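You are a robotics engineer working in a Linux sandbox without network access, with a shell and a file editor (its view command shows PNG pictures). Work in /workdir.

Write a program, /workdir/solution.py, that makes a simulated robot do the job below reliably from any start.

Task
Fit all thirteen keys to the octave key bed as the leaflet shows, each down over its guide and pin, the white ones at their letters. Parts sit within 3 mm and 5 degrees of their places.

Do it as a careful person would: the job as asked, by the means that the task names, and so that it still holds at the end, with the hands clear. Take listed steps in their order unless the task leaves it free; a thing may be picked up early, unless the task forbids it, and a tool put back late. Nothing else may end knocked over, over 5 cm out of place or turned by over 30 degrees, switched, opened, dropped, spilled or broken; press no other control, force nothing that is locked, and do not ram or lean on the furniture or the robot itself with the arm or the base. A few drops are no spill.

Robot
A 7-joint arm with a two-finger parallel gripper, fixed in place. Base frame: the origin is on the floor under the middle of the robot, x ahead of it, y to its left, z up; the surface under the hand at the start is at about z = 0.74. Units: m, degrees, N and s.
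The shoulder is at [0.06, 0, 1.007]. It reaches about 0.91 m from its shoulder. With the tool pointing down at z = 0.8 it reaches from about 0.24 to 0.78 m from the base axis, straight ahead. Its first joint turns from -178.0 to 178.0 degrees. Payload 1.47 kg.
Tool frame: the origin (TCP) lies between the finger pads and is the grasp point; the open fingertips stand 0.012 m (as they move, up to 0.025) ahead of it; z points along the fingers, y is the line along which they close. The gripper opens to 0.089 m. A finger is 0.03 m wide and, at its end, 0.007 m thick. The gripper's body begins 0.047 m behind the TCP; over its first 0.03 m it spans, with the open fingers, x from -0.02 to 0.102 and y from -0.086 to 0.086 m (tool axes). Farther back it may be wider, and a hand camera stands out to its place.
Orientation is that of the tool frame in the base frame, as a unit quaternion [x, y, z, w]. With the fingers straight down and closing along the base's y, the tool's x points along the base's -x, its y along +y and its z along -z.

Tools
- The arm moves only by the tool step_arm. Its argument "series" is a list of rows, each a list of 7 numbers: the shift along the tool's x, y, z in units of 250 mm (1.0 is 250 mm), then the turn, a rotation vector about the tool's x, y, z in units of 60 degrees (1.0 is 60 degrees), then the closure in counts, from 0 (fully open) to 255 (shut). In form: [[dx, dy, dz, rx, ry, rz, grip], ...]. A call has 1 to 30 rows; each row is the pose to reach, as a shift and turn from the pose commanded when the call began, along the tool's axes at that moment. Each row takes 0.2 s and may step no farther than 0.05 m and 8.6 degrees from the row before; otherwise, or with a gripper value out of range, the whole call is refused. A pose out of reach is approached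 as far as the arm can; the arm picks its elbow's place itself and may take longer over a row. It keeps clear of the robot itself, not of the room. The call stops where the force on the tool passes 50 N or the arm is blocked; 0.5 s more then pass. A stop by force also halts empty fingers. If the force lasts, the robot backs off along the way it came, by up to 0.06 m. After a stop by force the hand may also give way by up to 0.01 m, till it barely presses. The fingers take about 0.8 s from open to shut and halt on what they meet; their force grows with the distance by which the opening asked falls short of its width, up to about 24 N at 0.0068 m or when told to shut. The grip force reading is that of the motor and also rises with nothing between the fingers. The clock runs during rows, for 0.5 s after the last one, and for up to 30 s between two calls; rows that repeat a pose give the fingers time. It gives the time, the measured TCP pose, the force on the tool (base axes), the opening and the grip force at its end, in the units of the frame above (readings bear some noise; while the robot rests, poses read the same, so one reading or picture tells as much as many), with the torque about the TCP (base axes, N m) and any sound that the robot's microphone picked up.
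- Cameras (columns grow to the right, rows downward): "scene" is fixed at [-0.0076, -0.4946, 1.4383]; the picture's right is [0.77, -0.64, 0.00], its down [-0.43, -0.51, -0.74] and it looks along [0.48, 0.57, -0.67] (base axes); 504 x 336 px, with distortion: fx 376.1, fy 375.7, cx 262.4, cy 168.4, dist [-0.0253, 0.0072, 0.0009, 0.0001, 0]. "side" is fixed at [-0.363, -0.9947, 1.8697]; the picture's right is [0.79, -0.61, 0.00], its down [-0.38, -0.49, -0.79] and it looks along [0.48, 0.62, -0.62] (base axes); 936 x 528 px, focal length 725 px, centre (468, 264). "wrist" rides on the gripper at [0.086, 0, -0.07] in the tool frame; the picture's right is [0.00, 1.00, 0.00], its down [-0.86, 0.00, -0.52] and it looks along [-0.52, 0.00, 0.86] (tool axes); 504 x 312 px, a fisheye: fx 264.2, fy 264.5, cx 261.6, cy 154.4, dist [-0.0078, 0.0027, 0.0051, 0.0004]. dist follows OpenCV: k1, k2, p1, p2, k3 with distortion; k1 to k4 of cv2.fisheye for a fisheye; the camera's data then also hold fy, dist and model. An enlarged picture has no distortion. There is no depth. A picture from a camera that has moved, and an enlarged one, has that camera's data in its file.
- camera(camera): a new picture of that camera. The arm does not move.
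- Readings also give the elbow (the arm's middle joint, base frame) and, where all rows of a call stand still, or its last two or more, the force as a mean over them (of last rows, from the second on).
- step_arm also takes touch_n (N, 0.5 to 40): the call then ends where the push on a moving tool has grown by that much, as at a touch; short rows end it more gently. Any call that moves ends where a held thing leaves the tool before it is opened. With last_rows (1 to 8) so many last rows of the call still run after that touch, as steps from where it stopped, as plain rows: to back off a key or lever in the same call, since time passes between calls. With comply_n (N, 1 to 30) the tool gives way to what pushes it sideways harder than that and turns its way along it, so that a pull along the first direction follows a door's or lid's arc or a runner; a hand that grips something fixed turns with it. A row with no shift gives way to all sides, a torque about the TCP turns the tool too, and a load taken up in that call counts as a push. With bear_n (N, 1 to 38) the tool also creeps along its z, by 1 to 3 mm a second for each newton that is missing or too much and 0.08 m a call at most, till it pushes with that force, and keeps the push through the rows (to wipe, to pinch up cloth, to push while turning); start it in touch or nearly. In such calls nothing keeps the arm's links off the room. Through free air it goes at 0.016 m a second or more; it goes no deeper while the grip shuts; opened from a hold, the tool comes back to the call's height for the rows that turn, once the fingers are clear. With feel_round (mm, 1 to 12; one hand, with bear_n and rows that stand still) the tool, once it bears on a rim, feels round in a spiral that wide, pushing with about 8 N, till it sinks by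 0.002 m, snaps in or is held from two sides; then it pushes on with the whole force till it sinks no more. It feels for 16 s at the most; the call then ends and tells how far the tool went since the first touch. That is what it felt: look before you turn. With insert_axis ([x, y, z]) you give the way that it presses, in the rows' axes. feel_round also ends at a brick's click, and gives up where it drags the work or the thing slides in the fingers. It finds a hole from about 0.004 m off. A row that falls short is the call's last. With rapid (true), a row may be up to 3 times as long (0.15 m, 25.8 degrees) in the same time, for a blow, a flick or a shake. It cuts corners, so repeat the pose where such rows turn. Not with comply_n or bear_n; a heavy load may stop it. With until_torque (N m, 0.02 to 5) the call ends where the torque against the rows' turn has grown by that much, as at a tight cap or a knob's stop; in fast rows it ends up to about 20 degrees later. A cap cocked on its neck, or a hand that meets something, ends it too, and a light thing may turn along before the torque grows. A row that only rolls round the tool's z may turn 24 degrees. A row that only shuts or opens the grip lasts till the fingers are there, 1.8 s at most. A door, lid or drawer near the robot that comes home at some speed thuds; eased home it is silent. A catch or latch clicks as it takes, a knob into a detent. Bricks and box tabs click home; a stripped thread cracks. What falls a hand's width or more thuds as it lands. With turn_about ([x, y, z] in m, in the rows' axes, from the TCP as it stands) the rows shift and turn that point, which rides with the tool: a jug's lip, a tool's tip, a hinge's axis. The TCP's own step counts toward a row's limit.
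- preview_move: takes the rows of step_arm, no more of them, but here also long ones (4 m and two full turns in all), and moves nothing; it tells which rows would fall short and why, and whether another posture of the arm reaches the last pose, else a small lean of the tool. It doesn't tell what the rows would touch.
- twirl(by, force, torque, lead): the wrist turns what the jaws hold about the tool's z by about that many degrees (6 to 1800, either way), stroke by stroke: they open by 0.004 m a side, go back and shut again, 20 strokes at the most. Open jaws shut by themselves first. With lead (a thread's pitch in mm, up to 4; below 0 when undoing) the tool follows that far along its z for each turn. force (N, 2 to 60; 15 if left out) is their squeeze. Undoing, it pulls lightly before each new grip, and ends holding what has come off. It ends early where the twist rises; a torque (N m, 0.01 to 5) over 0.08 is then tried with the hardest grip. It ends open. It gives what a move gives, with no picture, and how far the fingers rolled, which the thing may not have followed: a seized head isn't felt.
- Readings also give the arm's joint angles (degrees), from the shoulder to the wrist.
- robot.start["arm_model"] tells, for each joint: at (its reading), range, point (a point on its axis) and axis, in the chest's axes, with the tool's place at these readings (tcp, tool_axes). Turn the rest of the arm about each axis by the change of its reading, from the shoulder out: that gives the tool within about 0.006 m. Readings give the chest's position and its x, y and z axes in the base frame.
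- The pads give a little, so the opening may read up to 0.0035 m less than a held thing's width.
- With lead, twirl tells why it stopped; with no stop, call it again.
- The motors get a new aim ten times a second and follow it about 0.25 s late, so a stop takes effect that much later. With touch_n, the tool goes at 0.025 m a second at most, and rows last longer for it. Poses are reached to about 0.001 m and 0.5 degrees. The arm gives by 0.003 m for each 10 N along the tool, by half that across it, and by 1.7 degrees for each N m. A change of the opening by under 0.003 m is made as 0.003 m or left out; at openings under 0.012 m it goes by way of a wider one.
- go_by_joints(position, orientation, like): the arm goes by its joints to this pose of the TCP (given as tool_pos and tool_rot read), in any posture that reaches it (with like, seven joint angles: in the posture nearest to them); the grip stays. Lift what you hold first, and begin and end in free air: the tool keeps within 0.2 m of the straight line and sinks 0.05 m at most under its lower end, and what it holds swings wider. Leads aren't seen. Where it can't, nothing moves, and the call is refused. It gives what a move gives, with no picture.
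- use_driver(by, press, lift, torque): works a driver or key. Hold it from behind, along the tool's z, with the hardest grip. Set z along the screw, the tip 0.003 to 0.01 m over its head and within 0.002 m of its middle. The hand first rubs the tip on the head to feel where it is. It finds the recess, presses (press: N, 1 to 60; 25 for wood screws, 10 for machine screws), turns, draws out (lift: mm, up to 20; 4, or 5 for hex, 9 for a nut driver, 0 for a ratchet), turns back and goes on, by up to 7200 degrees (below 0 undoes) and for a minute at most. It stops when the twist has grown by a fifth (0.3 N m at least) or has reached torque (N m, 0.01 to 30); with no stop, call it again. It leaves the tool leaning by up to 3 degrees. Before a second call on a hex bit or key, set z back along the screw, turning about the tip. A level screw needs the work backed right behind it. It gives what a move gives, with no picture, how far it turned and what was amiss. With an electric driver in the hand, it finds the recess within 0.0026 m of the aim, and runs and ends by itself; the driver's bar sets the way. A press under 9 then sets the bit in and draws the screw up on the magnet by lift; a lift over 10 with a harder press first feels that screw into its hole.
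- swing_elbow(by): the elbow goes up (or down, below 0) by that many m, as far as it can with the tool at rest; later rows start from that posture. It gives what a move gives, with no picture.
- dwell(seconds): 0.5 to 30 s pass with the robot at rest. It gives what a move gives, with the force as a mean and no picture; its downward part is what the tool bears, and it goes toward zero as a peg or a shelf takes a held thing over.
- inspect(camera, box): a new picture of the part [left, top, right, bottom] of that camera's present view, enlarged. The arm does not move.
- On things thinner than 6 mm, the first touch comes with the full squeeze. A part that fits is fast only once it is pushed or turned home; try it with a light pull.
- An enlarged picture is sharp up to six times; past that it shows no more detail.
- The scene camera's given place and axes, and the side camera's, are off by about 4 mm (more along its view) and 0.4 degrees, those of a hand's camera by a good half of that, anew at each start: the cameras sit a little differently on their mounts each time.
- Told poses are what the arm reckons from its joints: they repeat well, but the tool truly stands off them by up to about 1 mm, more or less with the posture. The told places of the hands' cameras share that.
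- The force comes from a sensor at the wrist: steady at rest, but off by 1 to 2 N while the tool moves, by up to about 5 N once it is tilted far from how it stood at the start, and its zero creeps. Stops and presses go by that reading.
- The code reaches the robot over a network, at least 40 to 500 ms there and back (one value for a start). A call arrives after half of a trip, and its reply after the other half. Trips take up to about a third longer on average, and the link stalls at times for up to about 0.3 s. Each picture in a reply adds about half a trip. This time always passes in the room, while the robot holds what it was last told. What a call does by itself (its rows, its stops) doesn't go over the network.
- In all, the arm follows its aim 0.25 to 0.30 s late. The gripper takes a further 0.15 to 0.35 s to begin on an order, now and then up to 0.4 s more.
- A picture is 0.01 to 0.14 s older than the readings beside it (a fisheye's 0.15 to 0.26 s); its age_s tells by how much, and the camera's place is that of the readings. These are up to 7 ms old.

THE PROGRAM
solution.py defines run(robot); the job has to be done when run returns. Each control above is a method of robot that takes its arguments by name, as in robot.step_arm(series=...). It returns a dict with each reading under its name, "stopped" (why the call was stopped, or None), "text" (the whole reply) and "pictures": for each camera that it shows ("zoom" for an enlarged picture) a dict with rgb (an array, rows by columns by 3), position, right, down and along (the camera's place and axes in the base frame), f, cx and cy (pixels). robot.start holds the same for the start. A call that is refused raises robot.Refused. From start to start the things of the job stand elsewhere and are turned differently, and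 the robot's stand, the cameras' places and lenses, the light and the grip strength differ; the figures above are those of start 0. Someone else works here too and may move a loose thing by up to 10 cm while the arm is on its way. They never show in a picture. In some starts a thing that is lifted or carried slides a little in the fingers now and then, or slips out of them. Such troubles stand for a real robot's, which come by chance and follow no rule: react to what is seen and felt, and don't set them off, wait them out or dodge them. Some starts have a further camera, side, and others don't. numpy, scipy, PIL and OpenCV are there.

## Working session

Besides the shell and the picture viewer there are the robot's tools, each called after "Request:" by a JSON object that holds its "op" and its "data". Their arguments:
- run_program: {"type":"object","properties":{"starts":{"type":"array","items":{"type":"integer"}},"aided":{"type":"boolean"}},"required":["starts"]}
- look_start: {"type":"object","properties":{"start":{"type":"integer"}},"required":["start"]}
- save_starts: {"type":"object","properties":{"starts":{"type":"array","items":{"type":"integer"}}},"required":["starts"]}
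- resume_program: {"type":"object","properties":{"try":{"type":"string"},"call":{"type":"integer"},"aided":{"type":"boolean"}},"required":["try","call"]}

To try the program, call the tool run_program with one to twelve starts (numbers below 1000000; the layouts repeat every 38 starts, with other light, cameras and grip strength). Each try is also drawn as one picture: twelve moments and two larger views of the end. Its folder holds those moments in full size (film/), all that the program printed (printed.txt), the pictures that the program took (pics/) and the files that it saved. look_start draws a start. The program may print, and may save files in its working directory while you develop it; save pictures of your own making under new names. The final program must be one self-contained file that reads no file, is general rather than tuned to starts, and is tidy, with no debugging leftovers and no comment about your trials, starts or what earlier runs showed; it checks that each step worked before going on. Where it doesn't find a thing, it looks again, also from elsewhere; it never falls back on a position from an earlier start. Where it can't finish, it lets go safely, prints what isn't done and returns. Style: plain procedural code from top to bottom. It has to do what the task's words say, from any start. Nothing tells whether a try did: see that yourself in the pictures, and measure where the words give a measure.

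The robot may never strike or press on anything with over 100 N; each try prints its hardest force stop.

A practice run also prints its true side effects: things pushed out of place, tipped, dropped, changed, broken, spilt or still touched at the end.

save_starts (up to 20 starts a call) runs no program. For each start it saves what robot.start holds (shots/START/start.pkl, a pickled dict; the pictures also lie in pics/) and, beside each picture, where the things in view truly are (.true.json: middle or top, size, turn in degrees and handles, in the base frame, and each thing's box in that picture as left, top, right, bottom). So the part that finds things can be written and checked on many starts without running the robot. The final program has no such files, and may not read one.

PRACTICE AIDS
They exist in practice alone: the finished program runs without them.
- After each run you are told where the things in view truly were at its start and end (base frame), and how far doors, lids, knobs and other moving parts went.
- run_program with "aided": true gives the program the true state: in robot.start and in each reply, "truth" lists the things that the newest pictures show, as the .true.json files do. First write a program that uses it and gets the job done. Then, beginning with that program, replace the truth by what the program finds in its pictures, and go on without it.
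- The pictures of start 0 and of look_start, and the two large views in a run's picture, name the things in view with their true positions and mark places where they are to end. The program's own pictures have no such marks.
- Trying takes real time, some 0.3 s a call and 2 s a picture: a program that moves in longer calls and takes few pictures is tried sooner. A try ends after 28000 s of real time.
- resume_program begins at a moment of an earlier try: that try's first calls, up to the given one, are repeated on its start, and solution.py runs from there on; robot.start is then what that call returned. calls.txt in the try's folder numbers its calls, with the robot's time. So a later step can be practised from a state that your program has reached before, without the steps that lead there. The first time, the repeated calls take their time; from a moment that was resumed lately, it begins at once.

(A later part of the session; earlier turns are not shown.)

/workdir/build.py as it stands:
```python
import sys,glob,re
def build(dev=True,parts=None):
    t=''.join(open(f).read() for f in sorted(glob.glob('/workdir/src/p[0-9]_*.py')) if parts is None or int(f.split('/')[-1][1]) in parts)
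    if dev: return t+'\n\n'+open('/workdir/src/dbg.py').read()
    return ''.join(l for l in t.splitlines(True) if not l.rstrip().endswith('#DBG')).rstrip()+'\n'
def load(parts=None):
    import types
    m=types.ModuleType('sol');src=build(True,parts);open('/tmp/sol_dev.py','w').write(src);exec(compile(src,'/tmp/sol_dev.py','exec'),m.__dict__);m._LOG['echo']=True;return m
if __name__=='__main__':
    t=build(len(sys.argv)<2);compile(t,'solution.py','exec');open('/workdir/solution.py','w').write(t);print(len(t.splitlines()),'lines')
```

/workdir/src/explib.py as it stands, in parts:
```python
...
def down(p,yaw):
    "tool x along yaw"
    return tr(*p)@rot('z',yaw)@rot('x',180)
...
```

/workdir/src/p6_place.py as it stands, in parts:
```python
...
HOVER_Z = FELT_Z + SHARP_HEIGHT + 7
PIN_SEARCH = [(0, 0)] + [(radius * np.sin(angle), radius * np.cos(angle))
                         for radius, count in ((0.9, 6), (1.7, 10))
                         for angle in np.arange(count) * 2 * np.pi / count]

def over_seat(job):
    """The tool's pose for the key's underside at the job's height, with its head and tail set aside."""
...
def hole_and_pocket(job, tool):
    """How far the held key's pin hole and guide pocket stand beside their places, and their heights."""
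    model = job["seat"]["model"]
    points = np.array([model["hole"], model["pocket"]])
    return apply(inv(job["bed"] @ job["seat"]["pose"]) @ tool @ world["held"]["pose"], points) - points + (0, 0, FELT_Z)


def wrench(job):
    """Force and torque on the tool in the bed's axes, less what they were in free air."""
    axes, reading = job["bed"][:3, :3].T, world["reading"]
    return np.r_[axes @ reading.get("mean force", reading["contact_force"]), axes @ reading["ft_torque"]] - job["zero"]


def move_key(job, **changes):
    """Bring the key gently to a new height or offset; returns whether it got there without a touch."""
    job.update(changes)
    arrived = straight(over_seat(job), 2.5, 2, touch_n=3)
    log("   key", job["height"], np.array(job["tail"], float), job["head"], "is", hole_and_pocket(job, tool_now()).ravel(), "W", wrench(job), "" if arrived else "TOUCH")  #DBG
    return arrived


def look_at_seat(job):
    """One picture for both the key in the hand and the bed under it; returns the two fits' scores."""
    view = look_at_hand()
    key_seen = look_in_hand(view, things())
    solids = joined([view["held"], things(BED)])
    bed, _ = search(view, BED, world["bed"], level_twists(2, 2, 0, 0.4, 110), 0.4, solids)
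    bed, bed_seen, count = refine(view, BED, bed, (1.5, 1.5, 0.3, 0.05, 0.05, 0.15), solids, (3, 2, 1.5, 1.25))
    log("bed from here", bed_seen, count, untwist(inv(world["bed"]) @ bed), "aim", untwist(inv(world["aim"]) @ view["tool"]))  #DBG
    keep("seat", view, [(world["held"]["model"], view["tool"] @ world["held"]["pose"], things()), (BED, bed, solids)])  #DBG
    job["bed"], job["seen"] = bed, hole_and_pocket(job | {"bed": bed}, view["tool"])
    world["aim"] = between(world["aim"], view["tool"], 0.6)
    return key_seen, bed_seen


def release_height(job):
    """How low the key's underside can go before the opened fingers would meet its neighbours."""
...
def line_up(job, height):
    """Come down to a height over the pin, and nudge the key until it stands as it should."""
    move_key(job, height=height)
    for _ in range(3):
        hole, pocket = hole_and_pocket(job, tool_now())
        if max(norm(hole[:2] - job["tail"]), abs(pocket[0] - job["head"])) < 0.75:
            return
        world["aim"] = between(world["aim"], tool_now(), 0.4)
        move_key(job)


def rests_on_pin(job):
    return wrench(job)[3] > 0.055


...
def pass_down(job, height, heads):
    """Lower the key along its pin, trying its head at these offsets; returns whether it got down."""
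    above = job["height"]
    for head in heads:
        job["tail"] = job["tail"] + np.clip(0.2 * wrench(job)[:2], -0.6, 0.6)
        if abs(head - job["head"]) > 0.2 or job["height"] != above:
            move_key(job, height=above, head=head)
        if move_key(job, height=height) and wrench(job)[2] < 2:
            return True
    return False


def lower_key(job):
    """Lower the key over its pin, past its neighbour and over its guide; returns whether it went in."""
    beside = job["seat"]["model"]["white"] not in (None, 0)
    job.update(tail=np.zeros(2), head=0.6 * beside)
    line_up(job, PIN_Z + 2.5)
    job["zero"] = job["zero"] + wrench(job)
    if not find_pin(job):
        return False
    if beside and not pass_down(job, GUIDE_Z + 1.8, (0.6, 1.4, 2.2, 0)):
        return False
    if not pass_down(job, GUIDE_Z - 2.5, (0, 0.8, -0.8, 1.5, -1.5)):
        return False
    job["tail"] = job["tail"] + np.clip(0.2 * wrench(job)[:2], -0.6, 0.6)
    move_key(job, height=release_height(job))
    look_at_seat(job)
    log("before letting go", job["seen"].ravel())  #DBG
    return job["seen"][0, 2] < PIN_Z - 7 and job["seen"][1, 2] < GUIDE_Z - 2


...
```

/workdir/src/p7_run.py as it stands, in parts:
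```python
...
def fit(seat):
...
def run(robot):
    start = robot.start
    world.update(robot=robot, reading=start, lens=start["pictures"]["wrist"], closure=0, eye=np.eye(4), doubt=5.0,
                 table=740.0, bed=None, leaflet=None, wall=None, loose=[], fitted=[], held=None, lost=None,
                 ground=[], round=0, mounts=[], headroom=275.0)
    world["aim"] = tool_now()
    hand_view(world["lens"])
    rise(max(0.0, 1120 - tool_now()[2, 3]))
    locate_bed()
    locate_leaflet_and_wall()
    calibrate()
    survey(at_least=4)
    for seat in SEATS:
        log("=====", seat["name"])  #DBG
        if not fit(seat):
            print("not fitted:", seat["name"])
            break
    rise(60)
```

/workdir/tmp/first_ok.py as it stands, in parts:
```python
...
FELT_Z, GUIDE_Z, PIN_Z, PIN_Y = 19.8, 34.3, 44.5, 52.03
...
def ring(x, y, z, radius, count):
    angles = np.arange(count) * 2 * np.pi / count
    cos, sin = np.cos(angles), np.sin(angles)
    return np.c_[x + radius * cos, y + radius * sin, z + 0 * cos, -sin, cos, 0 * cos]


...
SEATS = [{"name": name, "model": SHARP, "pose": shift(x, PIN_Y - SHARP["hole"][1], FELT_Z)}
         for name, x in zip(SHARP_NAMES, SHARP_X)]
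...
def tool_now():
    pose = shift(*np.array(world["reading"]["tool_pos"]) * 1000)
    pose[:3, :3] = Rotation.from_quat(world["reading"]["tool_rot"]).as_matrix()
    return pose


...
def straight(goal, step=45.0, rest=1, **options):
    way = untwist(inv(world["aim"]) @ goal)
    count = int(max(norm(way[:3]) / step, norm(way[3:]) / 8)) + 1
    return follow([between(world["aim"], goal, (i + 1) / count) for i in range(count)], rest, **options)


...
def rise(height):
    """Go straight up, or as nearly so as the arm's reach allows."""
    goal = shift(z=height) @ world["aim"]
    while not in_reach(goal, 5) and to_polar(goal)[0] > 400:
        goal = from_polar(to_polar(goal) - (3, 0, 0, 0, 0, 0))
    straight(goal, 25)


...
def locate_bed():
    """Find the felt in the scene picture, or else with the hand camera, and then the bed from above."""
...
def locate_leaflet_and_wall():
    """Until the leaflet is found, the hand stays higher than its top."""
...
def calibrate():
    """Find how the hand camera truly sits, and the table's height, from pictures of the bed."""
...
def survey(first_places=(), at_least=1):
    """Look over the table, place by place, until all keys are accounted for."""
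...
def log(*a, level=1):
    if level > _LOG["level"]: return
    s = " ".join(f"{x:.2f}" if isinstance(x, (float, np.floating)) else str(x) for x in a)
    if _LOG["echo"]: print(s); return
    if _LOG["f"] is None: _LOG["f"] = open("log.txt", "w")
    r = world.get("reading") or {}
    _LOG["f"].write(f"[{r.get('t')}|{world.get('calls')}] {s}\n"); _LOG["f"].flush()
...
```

```bash
cd /workdir; cat lg.sh; grep -E "=====|   key |before letting|seated |TROUBLE" runs/012_start5/log.txt | cut -c1-190 | sed -n 1,120p
```

```text
#!/bin/bash
# lg.sh RUN [pattern-to-keep]: compact log
grep -v -e '] follow.*op [0-9.]* $' -e '] bar' -e '] kept' -e ']   miss' -e '] travel' -e 'leaflet fit' -e 'calibration view' /workdir/runs/$1/log.txt | sed 's/np.float64//g; s/  */ /g; s/\[ /[/g' | cut -c1-${2:-200}
[62.7|31] ===== C sharp
[83.2|42]    key 47.00 [0. 0.] 0.00 is [ 0.14 -0.39 46.81 -0.03 -0.39 47.14] W [-0.26 -0.    0.08 -0.   -0.04  0.01] 
[84.8|43]    key 42.70 [0. 0.] 0.00 is [ 0.34 -0.29 42.21  0.17 -0.29 42.54] W [ 0.08 -0.17 -0.22  0.02  0.02  0.  ] 
[86.2|44]    key 41.00 [0. 0.] 0.00 is [ 0.04 -0.28 40.11 -0.13 -0.28 40.44] W [ 0.15 -0.16 -0.12  0.02  0.02  0.  ] 
[88.3|45]    key 31.80 [ 0.03 -0.03] 0.00 is [-0.06 -0.16 31.21 -0.24 -0.16 31.54] W [ 0.09 -0.13 -0.09  0.02  0.01 -0.  ] 
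[90.6|46]    key 20.50 [ 0.05 -0.06] 0.00 is [ 0.04  0.24 19.71 -0.13  0.24 20.04] W [ 0.05 -0.32  0.15  0.05  0.01 -0.01] 
[90.6|47] before letting go [-0.21 -1.04 19.54 -0.37 -1.04 19.77]
[94.5|50] seated C sharp 0.86 110 [-0.43 -0.71 -1.24 -0.29 -0.39  0.  ]
[94.5|50] ===== D sharp
[114.9|61]    key 47.00 [0. 0.] 0.00 is [-0.21 -0.14 46.44 -0.01 -0.14 46.66] W [-0.18 -0.12  0.08  0.04 -0.03 -0.  ] 
[116.5|62]    key 42.70 [0. 0.] 0.00 is [-0.11 -0.04 42.84  0.09 -0.04 43.06] W [ 0.08 -0.09 -0.09 -0.02  0.02  0.01] 
[118.0|63]    key 41.00 [0. 0.] 0.00 is [-0.01 -0.14 40.54  0.19 -0.14 40.76] W [ 0.04 -0.18 -0.04  0.02  0.02  0.01] 
[120.0|64]    key 31.80 [ 0.01 -0.04] 0.00 is [-0.4   0.08 31.74 -0.2   0.08 31.96] W [ 0.06 -0.09 -0.03 -0.02 -0.01  0.01] 
[122.3|65]    key 20.50 [ 0.02 -0.05] 0.00 is [-0.3   0.09 20.24 -0.1   0.09 20.46] W [ 0.07 -0.   -0.01  0.    0.01  0.  ] 
[122.3|66] before letting go [-0.27  0.63 20.19 -0.63  0.63 20.33]
[126.2|69] seated D sharp 0.83 110 [-0.78 -0.73 -1.42 -0.32 -0.11 -0.16]
[126.2|69] ===== F sharp
[146.8|80]    key 47.00 [0. 0.] 0.00 is [-0.29  0.32 46.6  -0.21  0.32 46.89] W [-0.18 -0.2  -0.09  0.04 -0.05 -0.  ] 
[148.3|81]    key 42.70 [0. 0.] 0.00 is [-0.19  0.22 44.2  -0.12  0.22 44.49] W [ 0.05 -0.59  0.59  0.01  0.03  0.  ] TOUCH
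[149.6|82]    key 41.00 [0. 0.] 0.00 is [-0.19  0.12 44.1  -0.12  0.12 44.39] W [-0.05 -0.49  0.89  0.03  0.03  0.  ] TOUCH
[150.9|83]    key 31.80 [-0.01 -0.1 ] 0.00 is [-0.2  -0.08 43.8  -0.13 -0.08 44.09] W [ 0.16 -0.3   0.49 -0.02  0.05  0.  ] TOUCH
[152.3|84]    key 41.00 [ 0.02 -0.16] 0.80 is [-0.1   0.01 43.8  -0.02  0.01 44.09] W [-0.04 -0.29  0.69 -0.02 -0.01 -0.01] TOUCH
[153.6|85]    key 31.80 [ 0.02 -0.16] 0.80 is [-0.27  0.   43.5   0.48  0.01 43.79] W [-0.04 -0.39  0.39 -0.01  0.04  0.  ] TOUCH
[154.9|86]    key 41.00 [ 0.01 -0.24] -0.80 is [-0.15  0.08 43.62  0.43  0.08 43.74] W [ 0.05 -0.49  0.39 -0.01  0.04  0.  ] TOUCH
[156.1|87]    key 31.80 [ 0.01 -0.24] -0.80 is [-0.21  0.19 43.62  0.03  0.19 43.74] W [-0.04 -0.29  0.69 -0.02  0.03  0.  ] TOUCH
[157.4|88]    key 41.00 [ 0.01 -0.29] 1.50 is [-0.11  0.09 43.52  0.13  0.09 43.64] W [ 0.15 -0.5   0.69 -0.01  0.01 -0.01] TOUCH
[158.7|89]    key 31.80 [ 0.01 -0.29] 1.50 is [-0.25  0.26 43.64  0.33  0.26 43.59] W [ 0.16 -0.4   0.69 -0.01  0.04  0.  ] TOUCH
[159.9|90]    key 41.00 [ 0.04 -0.37] -1.50 is [-0.53  0.07 43.54  0.05  0.07 43.49] W [-0.35 -0.68  0.29 -0.02  0.02  0.01] TOUCH
[161.1|91]    key 31.80 [ 0.04 -0.37] -1.50 is [-0.29  0.27 43.74 -0.04  0.27 43.69] W [ 0.05 -0.49  0.79  0.02  0.03  0.  ] TOUCH
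[166.3|95]    key 47.00 [0. 0.] 0.00 is [-0.19 -0.07 46.19 -0.35 -0.07 46.3 ] W [-0.06  0.12 -0.04 -0.02  0.01  0.01] 
[168.0|96]    key 42.70 [0. 0.] 0.00 is [-0.26  0.86 43.75 -0.42  0.87 43.35] W [ 0.09  0.23  1.83  0.13  0.03 -0.01] 
[169.4|97]    key 42.70 [0.  0.9] 0.00 is [-0.04  1.36 43.75 -0.21  1.36 43.35] W [-0.26 -1.21  3.5   0.18  0.02  0.01] 
[170.8|98]    key 42.70 [0.78 0.45] 0.00 is [ 0.58  1.17 43.73 -0.09  1.17 43.5 ] W [-0.5  -0.28  2.94  0.15  0.04  0.04] 
[172.3|99]    key 42.70 [ 0.78 -0.45] 0.00 is [ 0.72 -0.59 42.99  0.05 -0.59 43.1 ] W [-0.78 -0.2   1.93  0.07  0.05  0.04] 
[173.7|100]    key 42.70 [ 0.  -0.9] 0.00 is [ 0.62 -0.65 42.93  0.63 -0.65 42.7 ] W [ 0.33 -1.39  2.44  0.08 -0.01 -0.04] 
[175.2|101]    key 42.70 [-0.78 -0.45] 0.00 is [-0.67 -1.01 41.84  0.18 -1.   42.45] W [ 0.49 -2.17  0.11 -0.07  0.   -0.03] 
[176.7|102]    key 41.00 [-0.78 -0.45] 0.00 is [-0.34 -0.68 41.49  0.34 -0.68 41.6 ] W [ 0.3  -1.75  0.66  0.01  0.01 -0.03] 
[178.7|103]    key 31.80 [-0.72 -0.8 ] 0.00 is [-0.45 -0.97 31.59  0.23 -0.96 31.7 ] W [-0.04 -0.26  0.29  0.03  0.03 -0.02] 
[180.9|104]    key 20.50 [-0.73 -0.85] 0.00 is [-0.62 -0.75 20.09  0.06 -0.74 20.2 ] W [-0.04 -0.14  0.03 -0.02  0.02 -0.03] 
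[180.9|105] before letting go [-0.63 -0.19 20.09 -0.06 -0.19 20.2 ]
[184.9|108] seated F sharp 0.81 110 [-0.23 -0.62 -1.45 -0.38  0.01  0.42]
[184.9|108] ===== G sharp
[215.2|121]    key 47.00 [0. 0.] 0.00 is [-0.34  0.03 46.94 -0.28  0.03 47.04] W [-0.19 -0.31 -0.07  0.04 -0.04 -0.  ] 
[216.7|122]    key 42.70 [0. 0.] 0.00 is [-0.42  0.04 43.54 -0.52  0.04 43.64] W [ 0.36 -0.69  0.67  0.    0.   -0.02] TOUCH
[218.1|123]    key 41.00 [0. 0.] 0.00 is [-0.84  0.23 43.66 -0.77  0.23 43.59] W [ 0.06 -0.58  1.07  0.04  0.03  0.  ] TOUCH
[219.4|124]    key 31.80 [ 0.01 -0.12] 0.00 is [-0.35 -0.26 43.24 -0.29 -0.26 43.34] W [-0.23 -0.37  0.27  0.03 -0.01 -0.  ] TOUCH
[220.9|125]    key 41.00 [-0.03 -0.19] 0.80 is [ 0.21 -0.25 43.2  -0.24 -0.24 42.79] W [-0.24 -0.47  0.47  0.01 -0.    0.01] TOUCH
[222.2|126]    key 31.80 [-0.03 -0.19] 0.80 is [-0.29 -0.07 43.32  0.11 -0.07 42.74] W [ 0.06 -0.58  0.87  0.05 -0.   -0.01] TOUCH
[223.5|127]    key 41.00 [-0.02 -0.31] -0.80 is [ 0.09 -0.07 43.32 -0.18 -0.07 42.74] W [-0.23 -0.37  0.67  0.02  0.01  0.01] TOUCH
[224.9|128]    key 31.80 [-0.02 -0.31] -0.80 is [-0.12 -0.26 42.72 -0.39 -0.26 42.14] W [-0.14 -0.58  0.87  0.04 -0.02 -0.  ] TOUCH
[226.2|129]    key 41.00 [-0.05 -0.42] 1.50 is [-0.23 -0.5  42.44  0.35 -0.5  41.69] W [-0.03 -0.38  0.07  0.02 -0.    0.  ] TOUCH
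[228.4|130]    key 31.80 [-0.05 -0.42] 1.50 is [-0.48 -0.57 32.72  0.6  -0.56 32.14] W [ 0.27 -0.24  0.36 -0.   -0.01 -0.05] 
[230.8|131]    key 20.50 [ 0.   -0.47] 1.50 is [-0.27 -0.39 21.64  0.8  -0.38 20.89] W [ 0.22 -0.06  0.39  0.02 -0.01 -0.05] 
[230.8|132] before letting go [-0.6  -0.26 21.65 -0.02 -0.25 20.88]
[234.7|135] seated G sharp 0.85 110 [-0.39 -0.76 -1.21 -0.34  0.01  0.13]
[234.7|135] ===== A sharp
[253.8|146]    key 47.00 [0. 0.] 0.00 is [-0.01 -0.49 46.72 -0.1  -0.49 46.7 ] W [-0.27 -0.26  0.01  0.04 -0.02  0.01] 
[255.4|147]    key 42.70 [0. 0.] 0.00 is [ 0.09 -0.39 42.42  0.01 -0.39 42.4 ] W [ 0.12 -0.33 -0.   -0.01 -0.01 -0.01] 
[256.9|148]    key 41.00 [0. 0.] 0.00 is [-0.2  -0.18 41.23 -0.28 -0.18 41.2 ] W [ 0.08 -0.16 -0.01  0.02 -0.   -0.01] 
[258.9|149]    key 31.80 [ 0.02 -0.03] 0.00 is [-0.1  -0.27 31.83 -0.19 -0.27 31.8 ] W [-0.01 -0.01  0.05 -0.   -0.02 -0.  ] 
[261.0|150]    key 23.50 [ 0.01 -0.03] 0.00 is [-0.11 -0.56 23.62 -0.2  -0.56 23.6 ] W [-0.02  0.06  0.05 -0.   -0.01 -0.  ] 
[261.0|151] before letting go [ 0.03  0.09 23.91 -0.39  0.09 23.84]
[264.9|154] seated A sharp 0.78 110 [-0.39 -0.57 -1.22 -0.26  0.72 -0.19]
[264.9|154] ===== low C
[286.9|165]    key 47.00 [0. 0.] 0.00 is [ 0.86 -0.4  47.02  0.63 -0.41 47.27] W [-0.09 -0.36 -0.09  0.02 -0.02  0.01] 
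[288.4|166]    key 47.00 [0. 0.] 0.00 is [ 0.03  0.53 47.01 -0.2   0.52 46.22] W [-0.13 -0.37 -0.18  0.06 -0.04  0.01] 
[289.9|167]    key 42.70 [0. 0.] 0.00 is [ 0.29 -0.05 43.86  0.06 -0.06 43.36] W [ 0.1  -0.43 -0.12 -0.04  0.02 -0.02] TOUCH
[291.3|168]    key 41.00 [0. 0.] 0.00 is [ 0.09  0.23 41.89 -0.13  0.23 41.12] W [ 0.03 -0.14  0.1  -0.06  0.05  0.  ] 
[293.3|169]    key 31.80 [ 0.01 -0.03] 0.00 is [ 0.62  0.32 32.9   0.39  0.32 32.12] W [-0.1  -2.27  0.42 -0.02  0.05  0.02] TOUCH
[295.3|170]    key 41.00 [-0.02 -0.48] 0.80 is [ 0.06 -0.25 41.8   1.17 -0.21 41.02] W [-0.04 -0.03 -0.07 -0.02  0.02 -0.01] 
[297.3|171]    key 31.80 [-0.02 -0.48] 0.80 is [-0.37  0.09 33.42  0.47  0.12 32.62] W [-1.68  0.3   0.57 -0.03  0.12 -0.05] 
[299.4|172]    key 24.00 [-0.35 -0.42] 0.80 is [-0.65 -0.31 25.2   0.46 -0.27 24.42] W [-0.75  0.26  0.31 -0.03  0.03 -0.01] 
[299.4|173] before letting go [-0.79 -0.29 24.95  0.36 -0.24 24.28]
[303.7|176] seated low C 1.00 98 [-0.27 -0.25  1.46  0.4  -0.48  0.19]
[303.7|176] ===== D
[325.3|187]    key 47.00 [0. 0.] 0.60 is [-0.99 -0.16 46.55  0.18 -0.15 46.86] W [-0.13 -0.41 -0.13  0.05 -0.    0.01] 
[326.7|188]    key 47.00 [0. 0.] 0.60 is [-0.99  0.02 46.98  0.18  0.02 47.02] W [-0.1  -0.43 -0.09  0.05 -0.01  0.01] 
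[328.1|189]    key 47.00 [0. 0.] 0.60 is [ 0.33  0.37 46.98  1.5   0.37 47.02] W [-0.16 -0.52 -0.02  0.05 -0.02  0.01] 
[329.5|190]    key 47.00 [0. 0.] 0.60 is [-1.09 -0.18 46.68  0.08 -0.18 46.72] W [-0.11 -0.37 -0.06  0.04  0.02  0.01] 
[331.0|191]    key 42.70 [0. 0.] 0.60 is [-0.76  0.05 43.85  0.14  0.05 44.16] W [ 0.5  -0.05 -0.24 -0.   -0.04 -0.05] TOUCH
[332.6|192]    key 41.00 [0. 0.] 0.60 is [-0.65  0.22 41.18  0.25  0.22 41.22] W [ 0.26 -0.01 -0.06  0.01 -0.04 -0.03] 
[334.3|193]    key 36.10 [ 0.05 -0.  ] 0.60 is [-0.66  0.23 36.38  0.24  0.23 36.42] W [ 0.1  -0.1   0.03  0.01 -0.05 -0.01] 
[335.7|194]    key 36.10 [ 0.07 -0.02] 0 is [-0.88  0.22 36.48  0.28  0.23 36.52] W [ 0.12 -0.07  0.09  0.01 -0.02 -0.01] 
[337.3|195]    key 31.80 [ 0.07 -0.02] 0 is [-0.99  0.03 31.88  0.18  0.04 31.92] W [ 0.03 -0.18 -0.05 -0.   -0.02 -0.  ] 
[338.8|196]    key 29.50 [ 0.08 -0.06] 0 is [-0.99  0.24 29.98  0.18  0.24 30.02] W [-0.01 -0.08 -0.13  0.02 -0.03 -0.  ] 
[338.8|197] before letting go [-0.5   0.55 29.97  0.16  0.56 30.06]
[342.8|200] seated D 0.97 91 [ 0.25 -0.89  0.36 -0.   -0.14 -0.13]
[342.8|200] ===== E
[361.9|211]    key 47.00 [0. 0.] 0.60 is [-0.28 -0.37 47.18  1.06 -0.4  47.02] W [-0.04 -0.71 -0.14  0.07 -0.    0.01] 
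[363.4|212]    key 42.70 [0. 0.] 0.60 is [-0.15 -0.41 42.93  0.92 -0.44 43.3 ] W [-0.03 -0.99 -0.26 -0.07 -0.01 -0.01] TOUCH
[364.9|213]    key 41.00 [0. 0.] 0.60 is [ 0.05 -0.47 42.58  1.12 -0.5  42.42] W [-0.06 -1.2   0.37 -0.   -0.01 -0.  ] 
[366.5|214]    key 36.10 [-0.01 -0.24] 0.60 is [ 0.12 -0.47 37.08  1.45 -0.5  36.92] W [ 0.03 -0.28  0.07 -0.04  0.02  0.01] 
[367.9|215]    key 36.10 [-0.01 -0.3 ] 0 is [-0.66 -0.71 36.86  0.41 -0.74 36.96] W [ 0.36 -1.01  0.04 -0.07 -0.02 -0.04] 
[369.6|216]    key 31.80 [-0.01 -0.3 ] 0 is [-0.46 -0.54 32.58  0.61 -0.57 32.42] W [ 0.32 -0.38  0.29  0.01  0.02 -0.03] 
[371.2|217]    key 29.00 [ 0.06 -0.37] 0 is [-0.67 -0.8  29.86  0.4  -0.83 29.96] W [ 0.06  0.03  0.16  0.01 -0.   -0.03] 
[371.2|218] before letting go [-0.1  -0.25 30.13  0.42 -0.27 30.12]
[375.4|221] seated E 1.00 98 [ 0.   -0.25  0.18 -0.03  0.59  0.18]
[375.4|221] ===== F
[395.5|232]    key 47.00 [0. 0.] 0.60 is [ 0.56  0.12 46.43  0.47  0.12 46.24] W [ 0.   -0.71 -0.05  0.1   0.01  0.01] 
[397.2|233]    key 42.70 [0. 0.] 0.60 is [ 0.56 -0.07 42.82  0.46 -0.08 42.64] W [ 0.16  0.11 -0.12 -0.05  0.01  0.01] 
[398.6|234]    key 41.00 [0. 0.] 0.60 is [ 0.46  0.03 40.52  0.37  0.03 40.34] W [-0.01  0.16 -0.03 -0.04 -0.01  0.01] 
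[400.2|235]    key 36.10 [-0.    0.03] 0.60 is [ 0.26  0.12 36.45  0.17  0.12 36.  ] W [ 0.08 -0.24  0.04 -0.03  0.    0.01] 
[401.6|236]    key 36.10 [ 0.01 -0.02] 0 is [ 0.36  0.04 36.12  0.27  0.04 35.94] W [ 0.09  0.09  0.   -0.04  0.    0.  ] 
[403.2|237]    key 31.80 [ 0.01 -0.02] 0 is [ 0.56  0.04 31.92  0.46  0.04 31.74] W [ 0.08  0.31 -0.07 -0.07  0.    0.  ] 
[404.8|238]    key 28.50 [0.03 0.04] 0 is [ 0.46  0.25 28.33  0.37  0.25 28.14] W [ 0.07  0.01  0.03 -0.03  0.01  0.  ] 
[404.8|239] before letting go [ 0.57  0.58 28.46  0.22  0.57 28.2 ]
[408.8|242] seated F 1.00 85 [ 0.26 -0.88 -0.51 -0.15 -0.18  0.14]
[408.8|242] ===== G
[427.4|253]    key 47.00 [0. 0.] 0.60 is [-0.24 -0.55 46.82  0.65 -0.53 46.92] W [ 0.19 -0.54 -0.24  0.06  0.03  0.01] 
[429.0|254]    key 42.70 [0. 0.] 0.60 is [-0.34 -0.44 42.72  0.55 -0.42 42.82] W [-0.09 -0.08  0.03  0.03  0.02  0.  ] 
[430.5|255]    key 41.00 [0. 0.] 0.60 is [-0.15 -0.54 40.52  0.75 -0.53 40.62] W [-0.14 -0.17  0.2   0.01 -0.01 -0.  ] 
[432.1|256]    key 36.10 [-0.03 -0.03] 0.60 is [-0.13 -0.13 35.82  0.76 -0.12 35.92] W [-0.15 -0.21  0.12  0.02  0.01  0.  ] 
[433.5|257]    key 36.10 [-0.06 -0.07] 0 is [-0.19 -0.05 35.59 -0.64 -0.05 35.96] W [-0.2  -1.01  0.23 -0.01  0.    0.02] 
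[435.2|258]    key 31.80 [-0.06 -0.07] 0 is [-0.09  0.03 31.42 -0.54  0.02 31.52] W [-0.11 -0.22 -0.    0.01 -0.03 -0.  ] 
[436.8|259]    key 29.00 [-0.08 -0.12] 0 is [-0.1  -0.07 28.92 -0.54 -0.07 29.02] W [-0.12 -0.1   0.21 -0.   -0.03 -0.  ] 
[436.8|260] before letting go [-0.15  0.22 29.03 -0.46  0.22 29.21]
[440.6|263] seated G 0.98 90 [-0.06 -0.16  0.7   0.    0.18  0.21]
[440.6|263] ===== A
[460.1|274]    key 47.00 [0. 0.] 0.60 is [-0.47 -0.23 47.7  -0.21 -0.23 47.52] W [ 0.15 -0.73  0.11  0.09  0.05  0.02] 
[461.5|275]    key 47.00 [0. 0.] 0.60 is [-0.3   0.42 46.84  0.23  0.41 47.21] W [ 0.27 -0.73  0.08  0.1   0.03  0.01] 
```

```bash
cd /workdir; python3 - <<'E'
import re
s=open('src/p6_place.py').read()
a=s.index('def move_key'); b=s.index('def look_at_seat')
s=s[:a]+'''def move_key(job, touch=None, **changes):
    """Bring the key gently to a new height or offset; returns whether it got there without a touch."""
    job.update(changes)
    arrived = straight(over_seat(job), 2.5, 3, **({"touch_n": touch} if touch else {}))
    log("   key", job["height"], np.array(job["tail"], float), job["head"], "is", hole_and_pocket(job, tool_now()).ravel(), "W", wrench(job), "" if arrived else "TOUCH")  #DBG
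    return arrived


'''+s[b:]
s=s.replace("    move_key(job, height=height)\n    for _ in range(3):","    move_key(job, 3, height=height)\n    for _ in range(3):")
a=s.index('def rests_on_pin'); b=s.index('def lower_key')
s=s[:a]+'''def rests_on_top(job):
    """Whether the key is borne up by more than friction at its sides explains."""
    force = wrench(job)[:3]
    return force[2] - 0.5 * norm(force[:2]) > 0.45


def give_way(job):
    job["tail"] = job["tail"] + np.clip(0.2 * wrench(job)[:2], -0.6, 0.6)


def find_pin(job):
    """Let the tail down onto its pin step by step and, whenever it rests on the tip, feel round for the hole."""
    untried, free_steps = list(PIN_SEARCH), 0
    for height in PIN_Z - np.array([1.8, 3.5, 5.2, 6.9]):
        move_key(job, height=height)
        free_steps += 1
        push = wrench(job)[:2]
        while rests_on_top(job):
            if not untried:
                return False
            untried.sort(key=lambda tail: 3 * norm(tail) + norm(tail - job["tail"]) - np.clip(push @ tail, -1, 1))
            move_key(job, tail=untried.pop(0))
            free_steps = 0
        give_way(job)
        if free_steps and height < PIN_Z - 3:
            return True
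    return False


def pass_down(job, height, heads):
    """Lower the key along its pin, trying its head at these offsets; returns whether it got down."""
    above = job["height"]
    for head in heads:
        if abs(head - job["head"]) > 0.2 or job["height"] != above:
            move_key(job, height=above, head=head)
        arrived = move_key(job, 4, height=height) and not rests_on_top(job)
        give_way(job)
        if arrived:
            return True
    return False


'''+s[b:]
s=s.replace('''PIN_SEARCH = [(0, 0)] + [(radius * np.sin(angle), radius * np.cos(angle))
                         for radius, count in ((0.9, 6), (1.7, 10))
                         for angle in np.arange(count) * 2 * np.pi / count]''','''PIN_SEARCH = np.vstack([ring(0, 0, 0, 0.9, 6), ring(0, 0, 0, 1.7, 10)])[:, :2]''')
s=s.replace('''    job["tail"] = job["tail"] + np.clip(0.2 * wrench(job)[:2], -0.6, 0.6)
    move_key(job, height=release_height(job))''','''    move_key(job, 4, height=release_height(job))''')
open('src/p6_place.py','w').write(s)
s=open('src/p7_run.py').read()
a=s.index('    rise(max(0.0')
s=s[:a]+'''    try:
        rise(max(0.0, 1120 - tool_now()[2, 3]))
        locate_bed()
        locate_leaflet_and_wall()
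        calibrate()
        survey(at_least=4)
        for seat in SEATS:
            log("=====", seat["name"])  #DBG
            if not fit(seat):
                print("not fitted:", seat["name"])
                break
    except Trouble as trouble:
        print("stopped:", trouble)
    rise(60)
'''
open('src/p7_run.py','w').write(s)
E
python3 build.py; cat > sm.sh <<'E'
#!/bin/bash
# sm.sh RUN...: summary of runs
for r in "$@"; do for d in /workdir/runs/$r*; do echo "## $(basename $d) $(tail -1 $d/log.txt | cut -d']' -f1)"; grep -E "TROUBLE|SLID|TEXT|lay down at|touch on|look_from|NOTE" $d/log.txt | sed 's/np.float64//g; s/  */ /g; s/\[ /[/g' | cut -c1-${W:-150} | head -${N:-14}; done; done
E
chmod +x sm.sh
```

```text
1488 lines
```

Request:
{"op": "run_program", "data": {"starts": [0,2,6,31]}}

```text
start 0: the program ran to its end; ended at 634 s after 353 calls; force stops 0; side effects: none; picture: runs/013_start0/film.png
truly, at the start (base frame, m): octave key bed middle [0.432, 0.077, 0.762], turned -79.0 degrees; low c note key middle [0.343, -0.092, 0.75], turned -86.0 degrees; d note key middle [0.311, 0.262, 0.75], turned -90.0 degrees; e note key middle [0.518, -0.089, 0.75], turned -86.0 degrees; f note key middle [0.301, -0.189, 0.75], turned 93.0 degrees; g note key middle [0.498, 0.248, 0.75], turned -85.0 degrees; a note key middle [0.531, -0.187, 0.75], turned -86.0 degrees; b note key middle [0.338, 0.399, 0.75], turned -142.0 degrees; high c note key middle [0.504, 0.414, 0.75], turned -122.0 degrees; sharp key middle [0.501, 0.32, 0.755], turned -65.0 degrees; sharp key middle [0.359, 0.302, 0.755], turned -97.0 degrees; sharp key middle [0.549, -0.146, 0.755], turned -94.0 degrees; sharp key middle [0.541, -0.254, 0.755],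 turned -77.0 degrees; sharp key middle [0.35, -0.143, 0.755], turned -82.0 degrees
truly, at the end (base frame, m): octave key bed middle [0.432, 0.077, 0.762], turned -79.0 degrees; low c note key middle [0.402, 0.156, 0.77], turned -79.0 degrees; d note key middle [0.407, 0.132, 0.77], turned -79.0 degrees; e note key middle [0.411, 0.109, 0.77], turned -79.0 degrees; f note key middle [0.416, 0.086, 0.77], turned -79.0 degrees; g note key middle [0.42, 0.063, 0.77], turned -79.0 degrees; a note key middle [0.425, 0.04, 0.77], turned -79.0 degrees; b note key middle [0.43, 0.017, 0.77], turned -79.0 degrees; high c note key middle [0.434, -0.006, 0.77], turned -79.0 degrees; sharp key middle [0.452, 0.03, 0.775], turned -79.0 degrees; sharp key middle [0.447, 0.056, 0.775], turned -79.0 degrees; sharp key middle [0.434, 0.124, 0.775], turned -78.0 degrees; sharp key middle [0.429, 0.151, 0.775], turned -79.0 degrees; sharp key middle [0.442, 0.083, 0.775], turned -79.0 degrees; key module leaflet middle [0.731, 0.073, 0.873], turned -90.0 degrees
truly, parts that move: notebook cover turns from 0 (shut) to 178 (open) degrees: -0 at the start, -0 to -0 on the way, -0 at the end

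start 2: the program ran to its end; ended at 463 s after 259 calls; force stops 0; side effects: none; picture: runs/013_start2/film.png
truly, at the start (base frame, m): octave key bed middle [0.43, 0.409, 0.762], turned 139.0 degrees; low c note key middle [0.343, 0.215, 0.75], turned 13.0 degrees; d note key middle [0.22, 0.328, 0.75], turned -124.0 degrees; e note key middle [0.556, 0.301, 0.75], turned -49.0 degrees; f note key middle [0.539, 0.13, 0.75], turned -42.0 degrees; g note key middle [0.279, 0.476, 0.75], turned -38.0 degrees; a note key middle [0.664, 0.262, 0.75], turned -52.0 degrees; b note key middle [0.121, 0.5, 0.75], turned 140.0 degrees; high c note key middle [0.235, 0.689, 0.75], turned -25.0 degrees; sharp key middle [0.323, 0.632, 0.755], turned -41.0 degrees; sharp key middle [0.145, 0.447, 0.755], turned -39.0 degrees; sharp key middle [0.629, 0.312, 0.755], turned -51.0 degrees; sharp key middle [0.616, 0.106, 0.755], turned -20.0 degrees; sharp key middle [0.432, 0.112, 0.755], turned -26.0 degrees
truly, at the end (base frame, m): octave key bed middle [0.43, 0.409, 0.762], turned 139.0 degrees; low c note key middle [0.501, 0.365, 0.77], turned 139.0 degrees; d note key middle [0.484, 0.38, 0.77], turned 138.0 degrees; e note key middle [0.466, 0.396, 0.77], turned 139.0 degrees; f note key middle [0.448, 0.411, 0.77], turned 138.0 degrees; g note key middle [0.313, 0.458, 0.75], turned -44.0 degrees; a note key middle [0.664, 0.262, 0.75], turned -52.0 degrees; b note key middle [0.121, 0.5, 0.75], turned 140.0 degrees; high c note key middle [0.235, 0.689, 0.75], turned -25.0 degrees; sharp key middle [0.425, 0.398, 0.775], turned 139.0 degrees; sharp key middle [0.384, 0.434, 0.775], turned 139.0 degrees; sharp key middle [0.456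, 0.371, 0.775], turned 138.0 degrees; sharp key middle [0.478, 0.352, 0.775], turned 138.0 degrees; sharp key middle [0.405, 0.416, 0.775], turned 138.0 degrees
truly, parts that move: notebook cover turns from 0 (shut) to 178 (open) degrees: -0 at the start, -0 to -0 on the way, -0 at the end
not fitted: G

start 6: the program ran to its end; ended at 490 s after 311 calls; force stops 0; side effects: none; picture: runs/013_start6/film.png
truly, at the start (base frame, m): octave key bed middle [0.456, 0.022, 0.762], turned -10.0 degrees; low c note key middle [0.388, -0.148, 0.75], turned -90.0 degrees; d note key middle [0.396, 0.215, 0.75], turned -90.0 degrees; e note key middle [0.581, -0.141, 0.75], turned -84.0 degrees; f note key middle [0.403, -0.255, 0.75], turned -110.0 degrees; g note key middle [0.572, 0.199, 0.75], turned -83.0 degrees; a note key middle [0.579, -0.241, 0.75], turned 94.0 degrees; b note key middle [0.372, 0.33, 0.75], turned 81.0 degrees; high c note key middle [0.73, 0.324, 0.75], turned -76.0 degrees; sharp key middle [0.569, 0.29, 0.755], turned 61.0 degrees; sharp key middle [0.38, 0.26, 0.755], turned -96.0 degrees; sharp key middle [0.601, -0.192, 0.755], turned -94.0 degrees; sharp key middle [0.639, -0.317, 0.755], turned -113.0 degrees; sharp key middle [0.373, -0.195, 0.755], turned -90.0 degrees
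truly, at the end (base frame, m): octave key bed middle [0.456, 0.022, 0.762], turned -10.0 degrees; low c note key middle [0.373, 0.023, 0.77], turned -10.0 degrees; d note key middle [0.396, 0.019, 0.77], turned -10.0 degrees; e note key middle [0.419, 0.015, 0.77], turned -10.0 degrees; f note key middle [0.442, 0.011, 0.77], turned -10.0 degrees; g note key middle [0.465, 0.007, 0.77], turned -9.0 degrees; a note key middle [0.489, 0.003, 0.77], turned -10.0 degrees; b note key middle [0.512, -0.001, 0.77], turned -9.0 degrees; high c note key middle [0.535, -0.005, 0.77], turned -10.0 degrees; sharp key middle [0.508, 0.025, 0.775], turned -9.0 degrees; sharp key middle [0.386, 0.045, 0.775], turned -10.0 degrees; sharp key middle [0.414, 0.041, 0.775], turned -10.0 degrees; sharp key middle [0.454, 0.034, 0.775], turned -10.0 degrees; sharp key middle [0.481, 0.029, 0.775], turned -10.0 degrees; key module leaflet middle [0.788, -0.012, 0.873], turned -87.0 degrees
truly, parts that move: notebook cover turns from 0 (shut) to 178 (open) degrees: -0 at the start, -0 to -0 on the way, -0 at the end

start 31: the program ran to its end; ended at 577 s after 361 calls; force stops 0; side effects: none; picture: runs/013_start31/film.png
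truly, at the start (base frame, m): octave key bed middle [0.388, 0.441, 0.762], turned -47.0 degrees; low c note key middle [0.435, 0.249, 0.75], turned -33.0 degrees; d note key middle [0.198, 0.479, 0.75], turned 143.0 degrees; e note key middle [0.555, 0.379, 0.75], turned -55.0 degrees; f note key middle [0.524, 0.149, 0.75], turned -72.0 degrees; g note key middle [0.325, 0.613, 0.75], turned -49.0 degrees; a note key middle [0.648, 0.317, 0.75], turned -48.0 degrees; b note key middle [0.108, 0.608, 0.75], turned -66.0 degrees; high c note key middle [0.358, 0.792, 0.75], turned 156.0 degrees; sharp key middle [0.272, 0.677, 0.755], turned -27.0 degrees; sharp key middle [0.134, 0.529, 0.755], turned -63.0 degrees; sharp key middle [0.584, 0.337, 0.755], turned -42.0 degrees; sharp key middle [0.701, 0.284, 0.755], turned -19.0 degrees; sharp key middle [0.479, 0.213, 0.755], turned -55.0 degrees
truly, at the end (base frame, m): octave key bed middle [0.388, 0.441, 0.762], turned -47.0 degrees; low c note key middle [0.322, 0.492, 0.77], turned -47.0 degrees; d note key middle [0.338, 0.475, 0.77], turned -47.0 degrees; e note key middle [0.354, 0.458, 0.77], turned -47.0 degrees; f note key middle [0.37, 0.441, 0.77], turned -47.0 degrees; g note key middle [0.386, 0.423, 0.77], turned -47.0 degrees; a note key middle [0.402, 0.406, 0.77], turned -47.0 degrees; b note key middle [0.418, 0.389, 0.77], turned -47.0 degrees; high c note key middle [0.434, 0.372, 0.77], turned -47.0 degrees; sharp key middle [0.347, 0.503, 0.775], turned -48.0 degrees; sharp key middle [0.394, 0.451, 0.775], turned -47.0 degrees; sharp key middle [0.431, 0.412, 0.775], turned -47.0 degrees; sharp key middle [0.366, 0.482, 0.775], turned -47.0 degrees; sharp key middle [0.412, 0.432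, 0.775], turned -47.0 degrees; key module leaflet middle [0.68, 0.619, 0.873], turned -41.0 degrees
truly, parts that move: notebook cover turns from 0 (shut) to 178 (open) degrees: -0 at the start, -0 to -0 on the way, -0 at the end
```

```bash
cd /workdir; ./sm.sh 013; ./lg.sh 013_start2 170 | sed -n '/===== G$/,$p' | head -60
```

```text
## 013_start0 [634.1|353
[386.0|210] SLID [1.0, 1.0, 1.0, 1.0, 1.0, 1.0, 1.0, 0.51] [-0.15 -0.71 0. -0.49 0.03 0.01]
[424.1|232] TROUBLE G the fingers did not close on the key
[516.6|285] lay down at [412.2 257.04 739.22 0. 0. -53.88]
[520.9|287] SLID [0.91, 0.89, 0.89, 0.89, 0.91, 0.91, 0.91, 0.53] [-0.05 0.02 0.36 -0.58 0. -0.09]
[584.2|323] lay down at [432.2 257.04 739.22 0. 0. -55.37]
## 013_start2 [463.1|259
[157.4|87] SLID [0.8, 0.85, 0.76, 0.64, 0.78, 0.62, 0.8, 0.6] [0.38 -1.05 -4.58 -2.54 0.11 0.13]
[225.2|123] TROUBLE A sharp the arm did not get where it was sent
[225.2|123] lay down at [269.66 347.86 739.27 0. 0. 58.92]
[228.5|124] TROUBLE A sharp the arm did not get where it was sent
[228.5|124] lay down at [269.66 347.86 739.27 0. 0. 58.92]
[229.8|126] SLID [0.47, 0.56, 0.48, 0.53, 0.48, 0.52, 0.55, 0.42] [0.55 4.61 -4.84 1.2 0.06 -0.14]
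[233.8|129] TROUBLE A sharp something lies where the key was to be laid
[233.8|129] lay down at [269.66 347.86 739.27 0. 0. 58.92]
[235.1|131] SLID [0.44, 0.8, 0.8, 0.76, 0.8, 0.56, 0.78, 0.43] [-0.41 -1.46 -11.16 -7.83 0. -0.11]
[441.5|256] TROUBLE G the key is not where it was
[443.7|258] TROUBLE G no way to grip the key
[443.7|258] TROUBLE G no way to grip the key
[443.7|258] TROUBLE G no way to grip the key
[443.7|258] TROUBLE G no way to grip the key
## 013_start31 [576.7|361
[139.1|81] TROUBLE F sharp the key is not where it was
[157.3|92] SLID [0.71, 0.82, 0.84, 0.81, 0.8, 0.81, 0.67, 0.46] [-0.18 -1.28 -4.55 -1.86 -0.12 -0.34]
[212.2|129] TROUBLE A sharp the key is not where it was
[427.8|268] TROUBLE A the key slipped out of the fingers
[472.2|297] lay down at [248.95 542.23 739.39 0. 0. -64.21]
[474.1|299] SLID [0.95, 0.98, 0.98, 0.98, 0.93, 0.47, 0.93, 0.48] [0.04 -1.11 -2.52 -2.98 -0. -0.11]
[530.4|332] lay down at [288.95 582.23 739.39 0. 0. 113.53]
## 013_start6 [489.7|311
[466.5|294] SLID [0.95, 0.88, 0.86, 0.95, 0.84, 0.95, 0.84, 0.43] [0.33 -1.19 -1.37 -0.17 0.01 -0.07]
[435.2|254] ===== G
[435.2|254] grip G 0.00 [-0. -48. 36.9 127.28 127.28 0. ] 32.60
[441.5|256] confirm G [0.0] [6.7 7.07 -0.09 0. -0. 1.45]
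[441.5|256] TROUBLE G the key is not where it was
[443.7|258] keys [('G', 0.71, 314, 457, -44), ('high C', 0.98, 235, 688, -25), ('B', 1.0, 121, 500, 140)]
[443.7|258] TROUBLE G no way to grip the key
[443.7|258] TROUBLE G no way to grip the key
[443.7|258] TROUBLE G no way to grip the key
[443.7|258] TROUBLE G no way to grip the key
[443.7|258] TROUBLE G no way to grip the key
```

```bash
cd /workdir; ls runs/013_start2/dbg | tail -3; ./lg.sh 013_start2 230 | sed -n '/===== A sharp/,/===== low C/p' | head -50; cp runs/013_start2/dbg/$(ls runs/013_start2/dbg | grep jpg | tail -1) /tmp/a.jpg
```

```text
058_confirm.pkl
059_keys.jpg
059_keys.pkl
[205.9|116] ===== A sharp
[205.9|116] grip sharp 0.00 [-0. -18. 38.17 127.28 127.28 0. ] 21.50
[211.9|118] confirm sharp [0.75, 0.66] [-0.17 -0.54 -0.22 0.01 0.02 -0.34]
[217.9|121] gripped 11.70 11.50 28.10 [0.19 0.08 0.67 -0.05 0.26 0.14]
[225.2|123] TROUBLE A sharp the arm did not get where it was sent
[225.2|123] lay down at [269.66 347.86 739.27 0. 0. 58.92]
[228.5|124] TROUBLE A sharp the arm did not get where it was sent
[228.5|124] lay down at [269.66 347.86 739.27 0. 0. 58.92]
[229.8|126] in hand sharp 0.48 86 [0.4 -1.13 0. 0. 0.08 0.08] free 0.47 [0.05 -0.38 -1.22 -0.17 0.05 -0.03]
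[229.8|126] SLID [0.47, 0.56, 0.48, 0.53, 0.48, 0.52, 0.55, 0.42] [0.55 4.61 -4.84 1.2 0.06 -0.14]
[232.4|128] follow 5 {'touch_n': 2.5} miss [0.08 0.23 -26.57 0.01 -0.01 0.27] q [49.0, 4.5, 7.2, 141.8, -3.1, 33.6, -90.0] F [0.1, 0.7, -0.4] [-0.1, 0.02, 0.0] op 0.01 stopped in row 2: the force on the tool changed by as much as 
[232.4|128] laid [0.29 0.56 24.06 -0.01 0.01 -0.27]
[233.8|129] TROUBLE A sharp something lies where the key was to be laid
[233.8|129] lay down at [269.66 347.86 739.27 0. 0. 58.92]
[235.1|131] in hand sharp 0.45 88 [-0.15 -0.11 0. 0.01 -0.03 -0.4 ] free 0.44 [-0.12 0.66 -0.58 1.65 -0.02 -0.33]
[235.1|131] SLID [0.44, 0.8, 0.8, 0.76, 0.8, 0.56, 0.78, 0.43] [-0.41 -1.46 -11.16 -7.83 0. -0.11]
[238.5|133] follow 5 {'touch_n': 2.5} miss [0.35 -0.09 -6.06 -0.01 -0.22 0.08] q [46.4, 7.1, 6.5, 141.2, 10.6, 32.9, -105.3] F [0.2, 0.6, -0.5] [-0.1, 0.03, 0.01] op 0.01 stopped in row 5: the force on the tool changed by as much 
[238.5|133] laid [-0.06 -0.56 3.46 -0.22 0. -0.08]
[241.6|135] grip sharp 0.00 [-0. -18. 38.17 127.28 127.28 0. ] 21.50
[242.8|137] confirm sharp [0.71] [0.15 -0. -0.58 0.02 0.02 0.58]
[248.9|140] gripped 11.70 11.50 27.90 [-0.06 -0.31 -0.54 0.06 -0.16 0.02]
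[255.0|144] in hand sharp 0.73 100 [0.25 -0.16 0.01 0.02 0.1 -0.06] free 0.77 [-0.05 0.32 -0.33 0.83 0.08 -0.01]
[255.0|144] bed from here 0.77 145 [0.59 0.29 -0.07 0. 0.03 -0.03] aim [0.9 0.15 -0.15 0.26 0.08 0.09]
[258.1|146] key 47.00 [0. 0.] 0.00 is [0.36 -0.95 46.96 0.24 -0.95 47.3 ] W [0.16 -0.74 -0.4 0.11 0.01 0.01] 
[259.6|147] key 47.00 [0. 0.] 0.00 is [0.35 -1.09 46.96 0.24 -1.09 47.3 ] W [0.17 -0.73 -0.37 0.11 0. 0.01] 
[261.0|148] key 47.00 [0. 0.] 0.00 is [-0.04 -0.43 46.9 -0.16 -0.43 46.9 ] W [0.06 -0.59 -0.28 0.07 0.01 -0. ] 
[262.7|149] key 42.70 [0. 0.] 0.00 is [-0.11 -0.46 42.95 -0.23 -0.46 43.02] W [0.23 -1.16 0.2 -0.02 0.06 0.01] 
[264.2|150] key 41.00 [0.05 -0.23] 0.00 is [-0.81 -0.64 40.64 -0.93 -0.64 41.01] W [0.13 -1.5 -0.13 -0.13 0.04 0.03] 
[266.2|151] key 31.80 [0.07 -0.53] 0.00 is [-0.48 -0.71 31.7 -0.6 -0.71 31.7 ] W [0.43 -0.45 -0.03 -0.02 0.05 -0. ] 
[268.5|152] key 20.50 [0.16 -0.62] 0.00 is [-0.3 -0.7 20.95 -0.42 -0.7 21.16] W [-0.1 -1.18 -0.17 -0.04 0.02 0.01] 
[268.5|153] in hand sharp 0.77 99 [0.01 -0.08 0.02 0.02 0.04 0.32] free 0.79 [-0.08 0.4 -0.02 0.71 -0.01 -0.08]
[268.5|153] bed from here 0.79 53 [0.41 0.1 -0.31 -0. 0.02 -0.13] aim [0.28 0.39 -0.12 0.34 0.04 -0.03]
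[268.5|153] before letting go [0.16 -0.11 20.93 0.67 -0.11 20.84]
[271.8|156] seated A sharp 0.80 108 [0.85 -0.11 -1.59 -0.28 0.48 0.33]
[271.8|156] ===== low C
```

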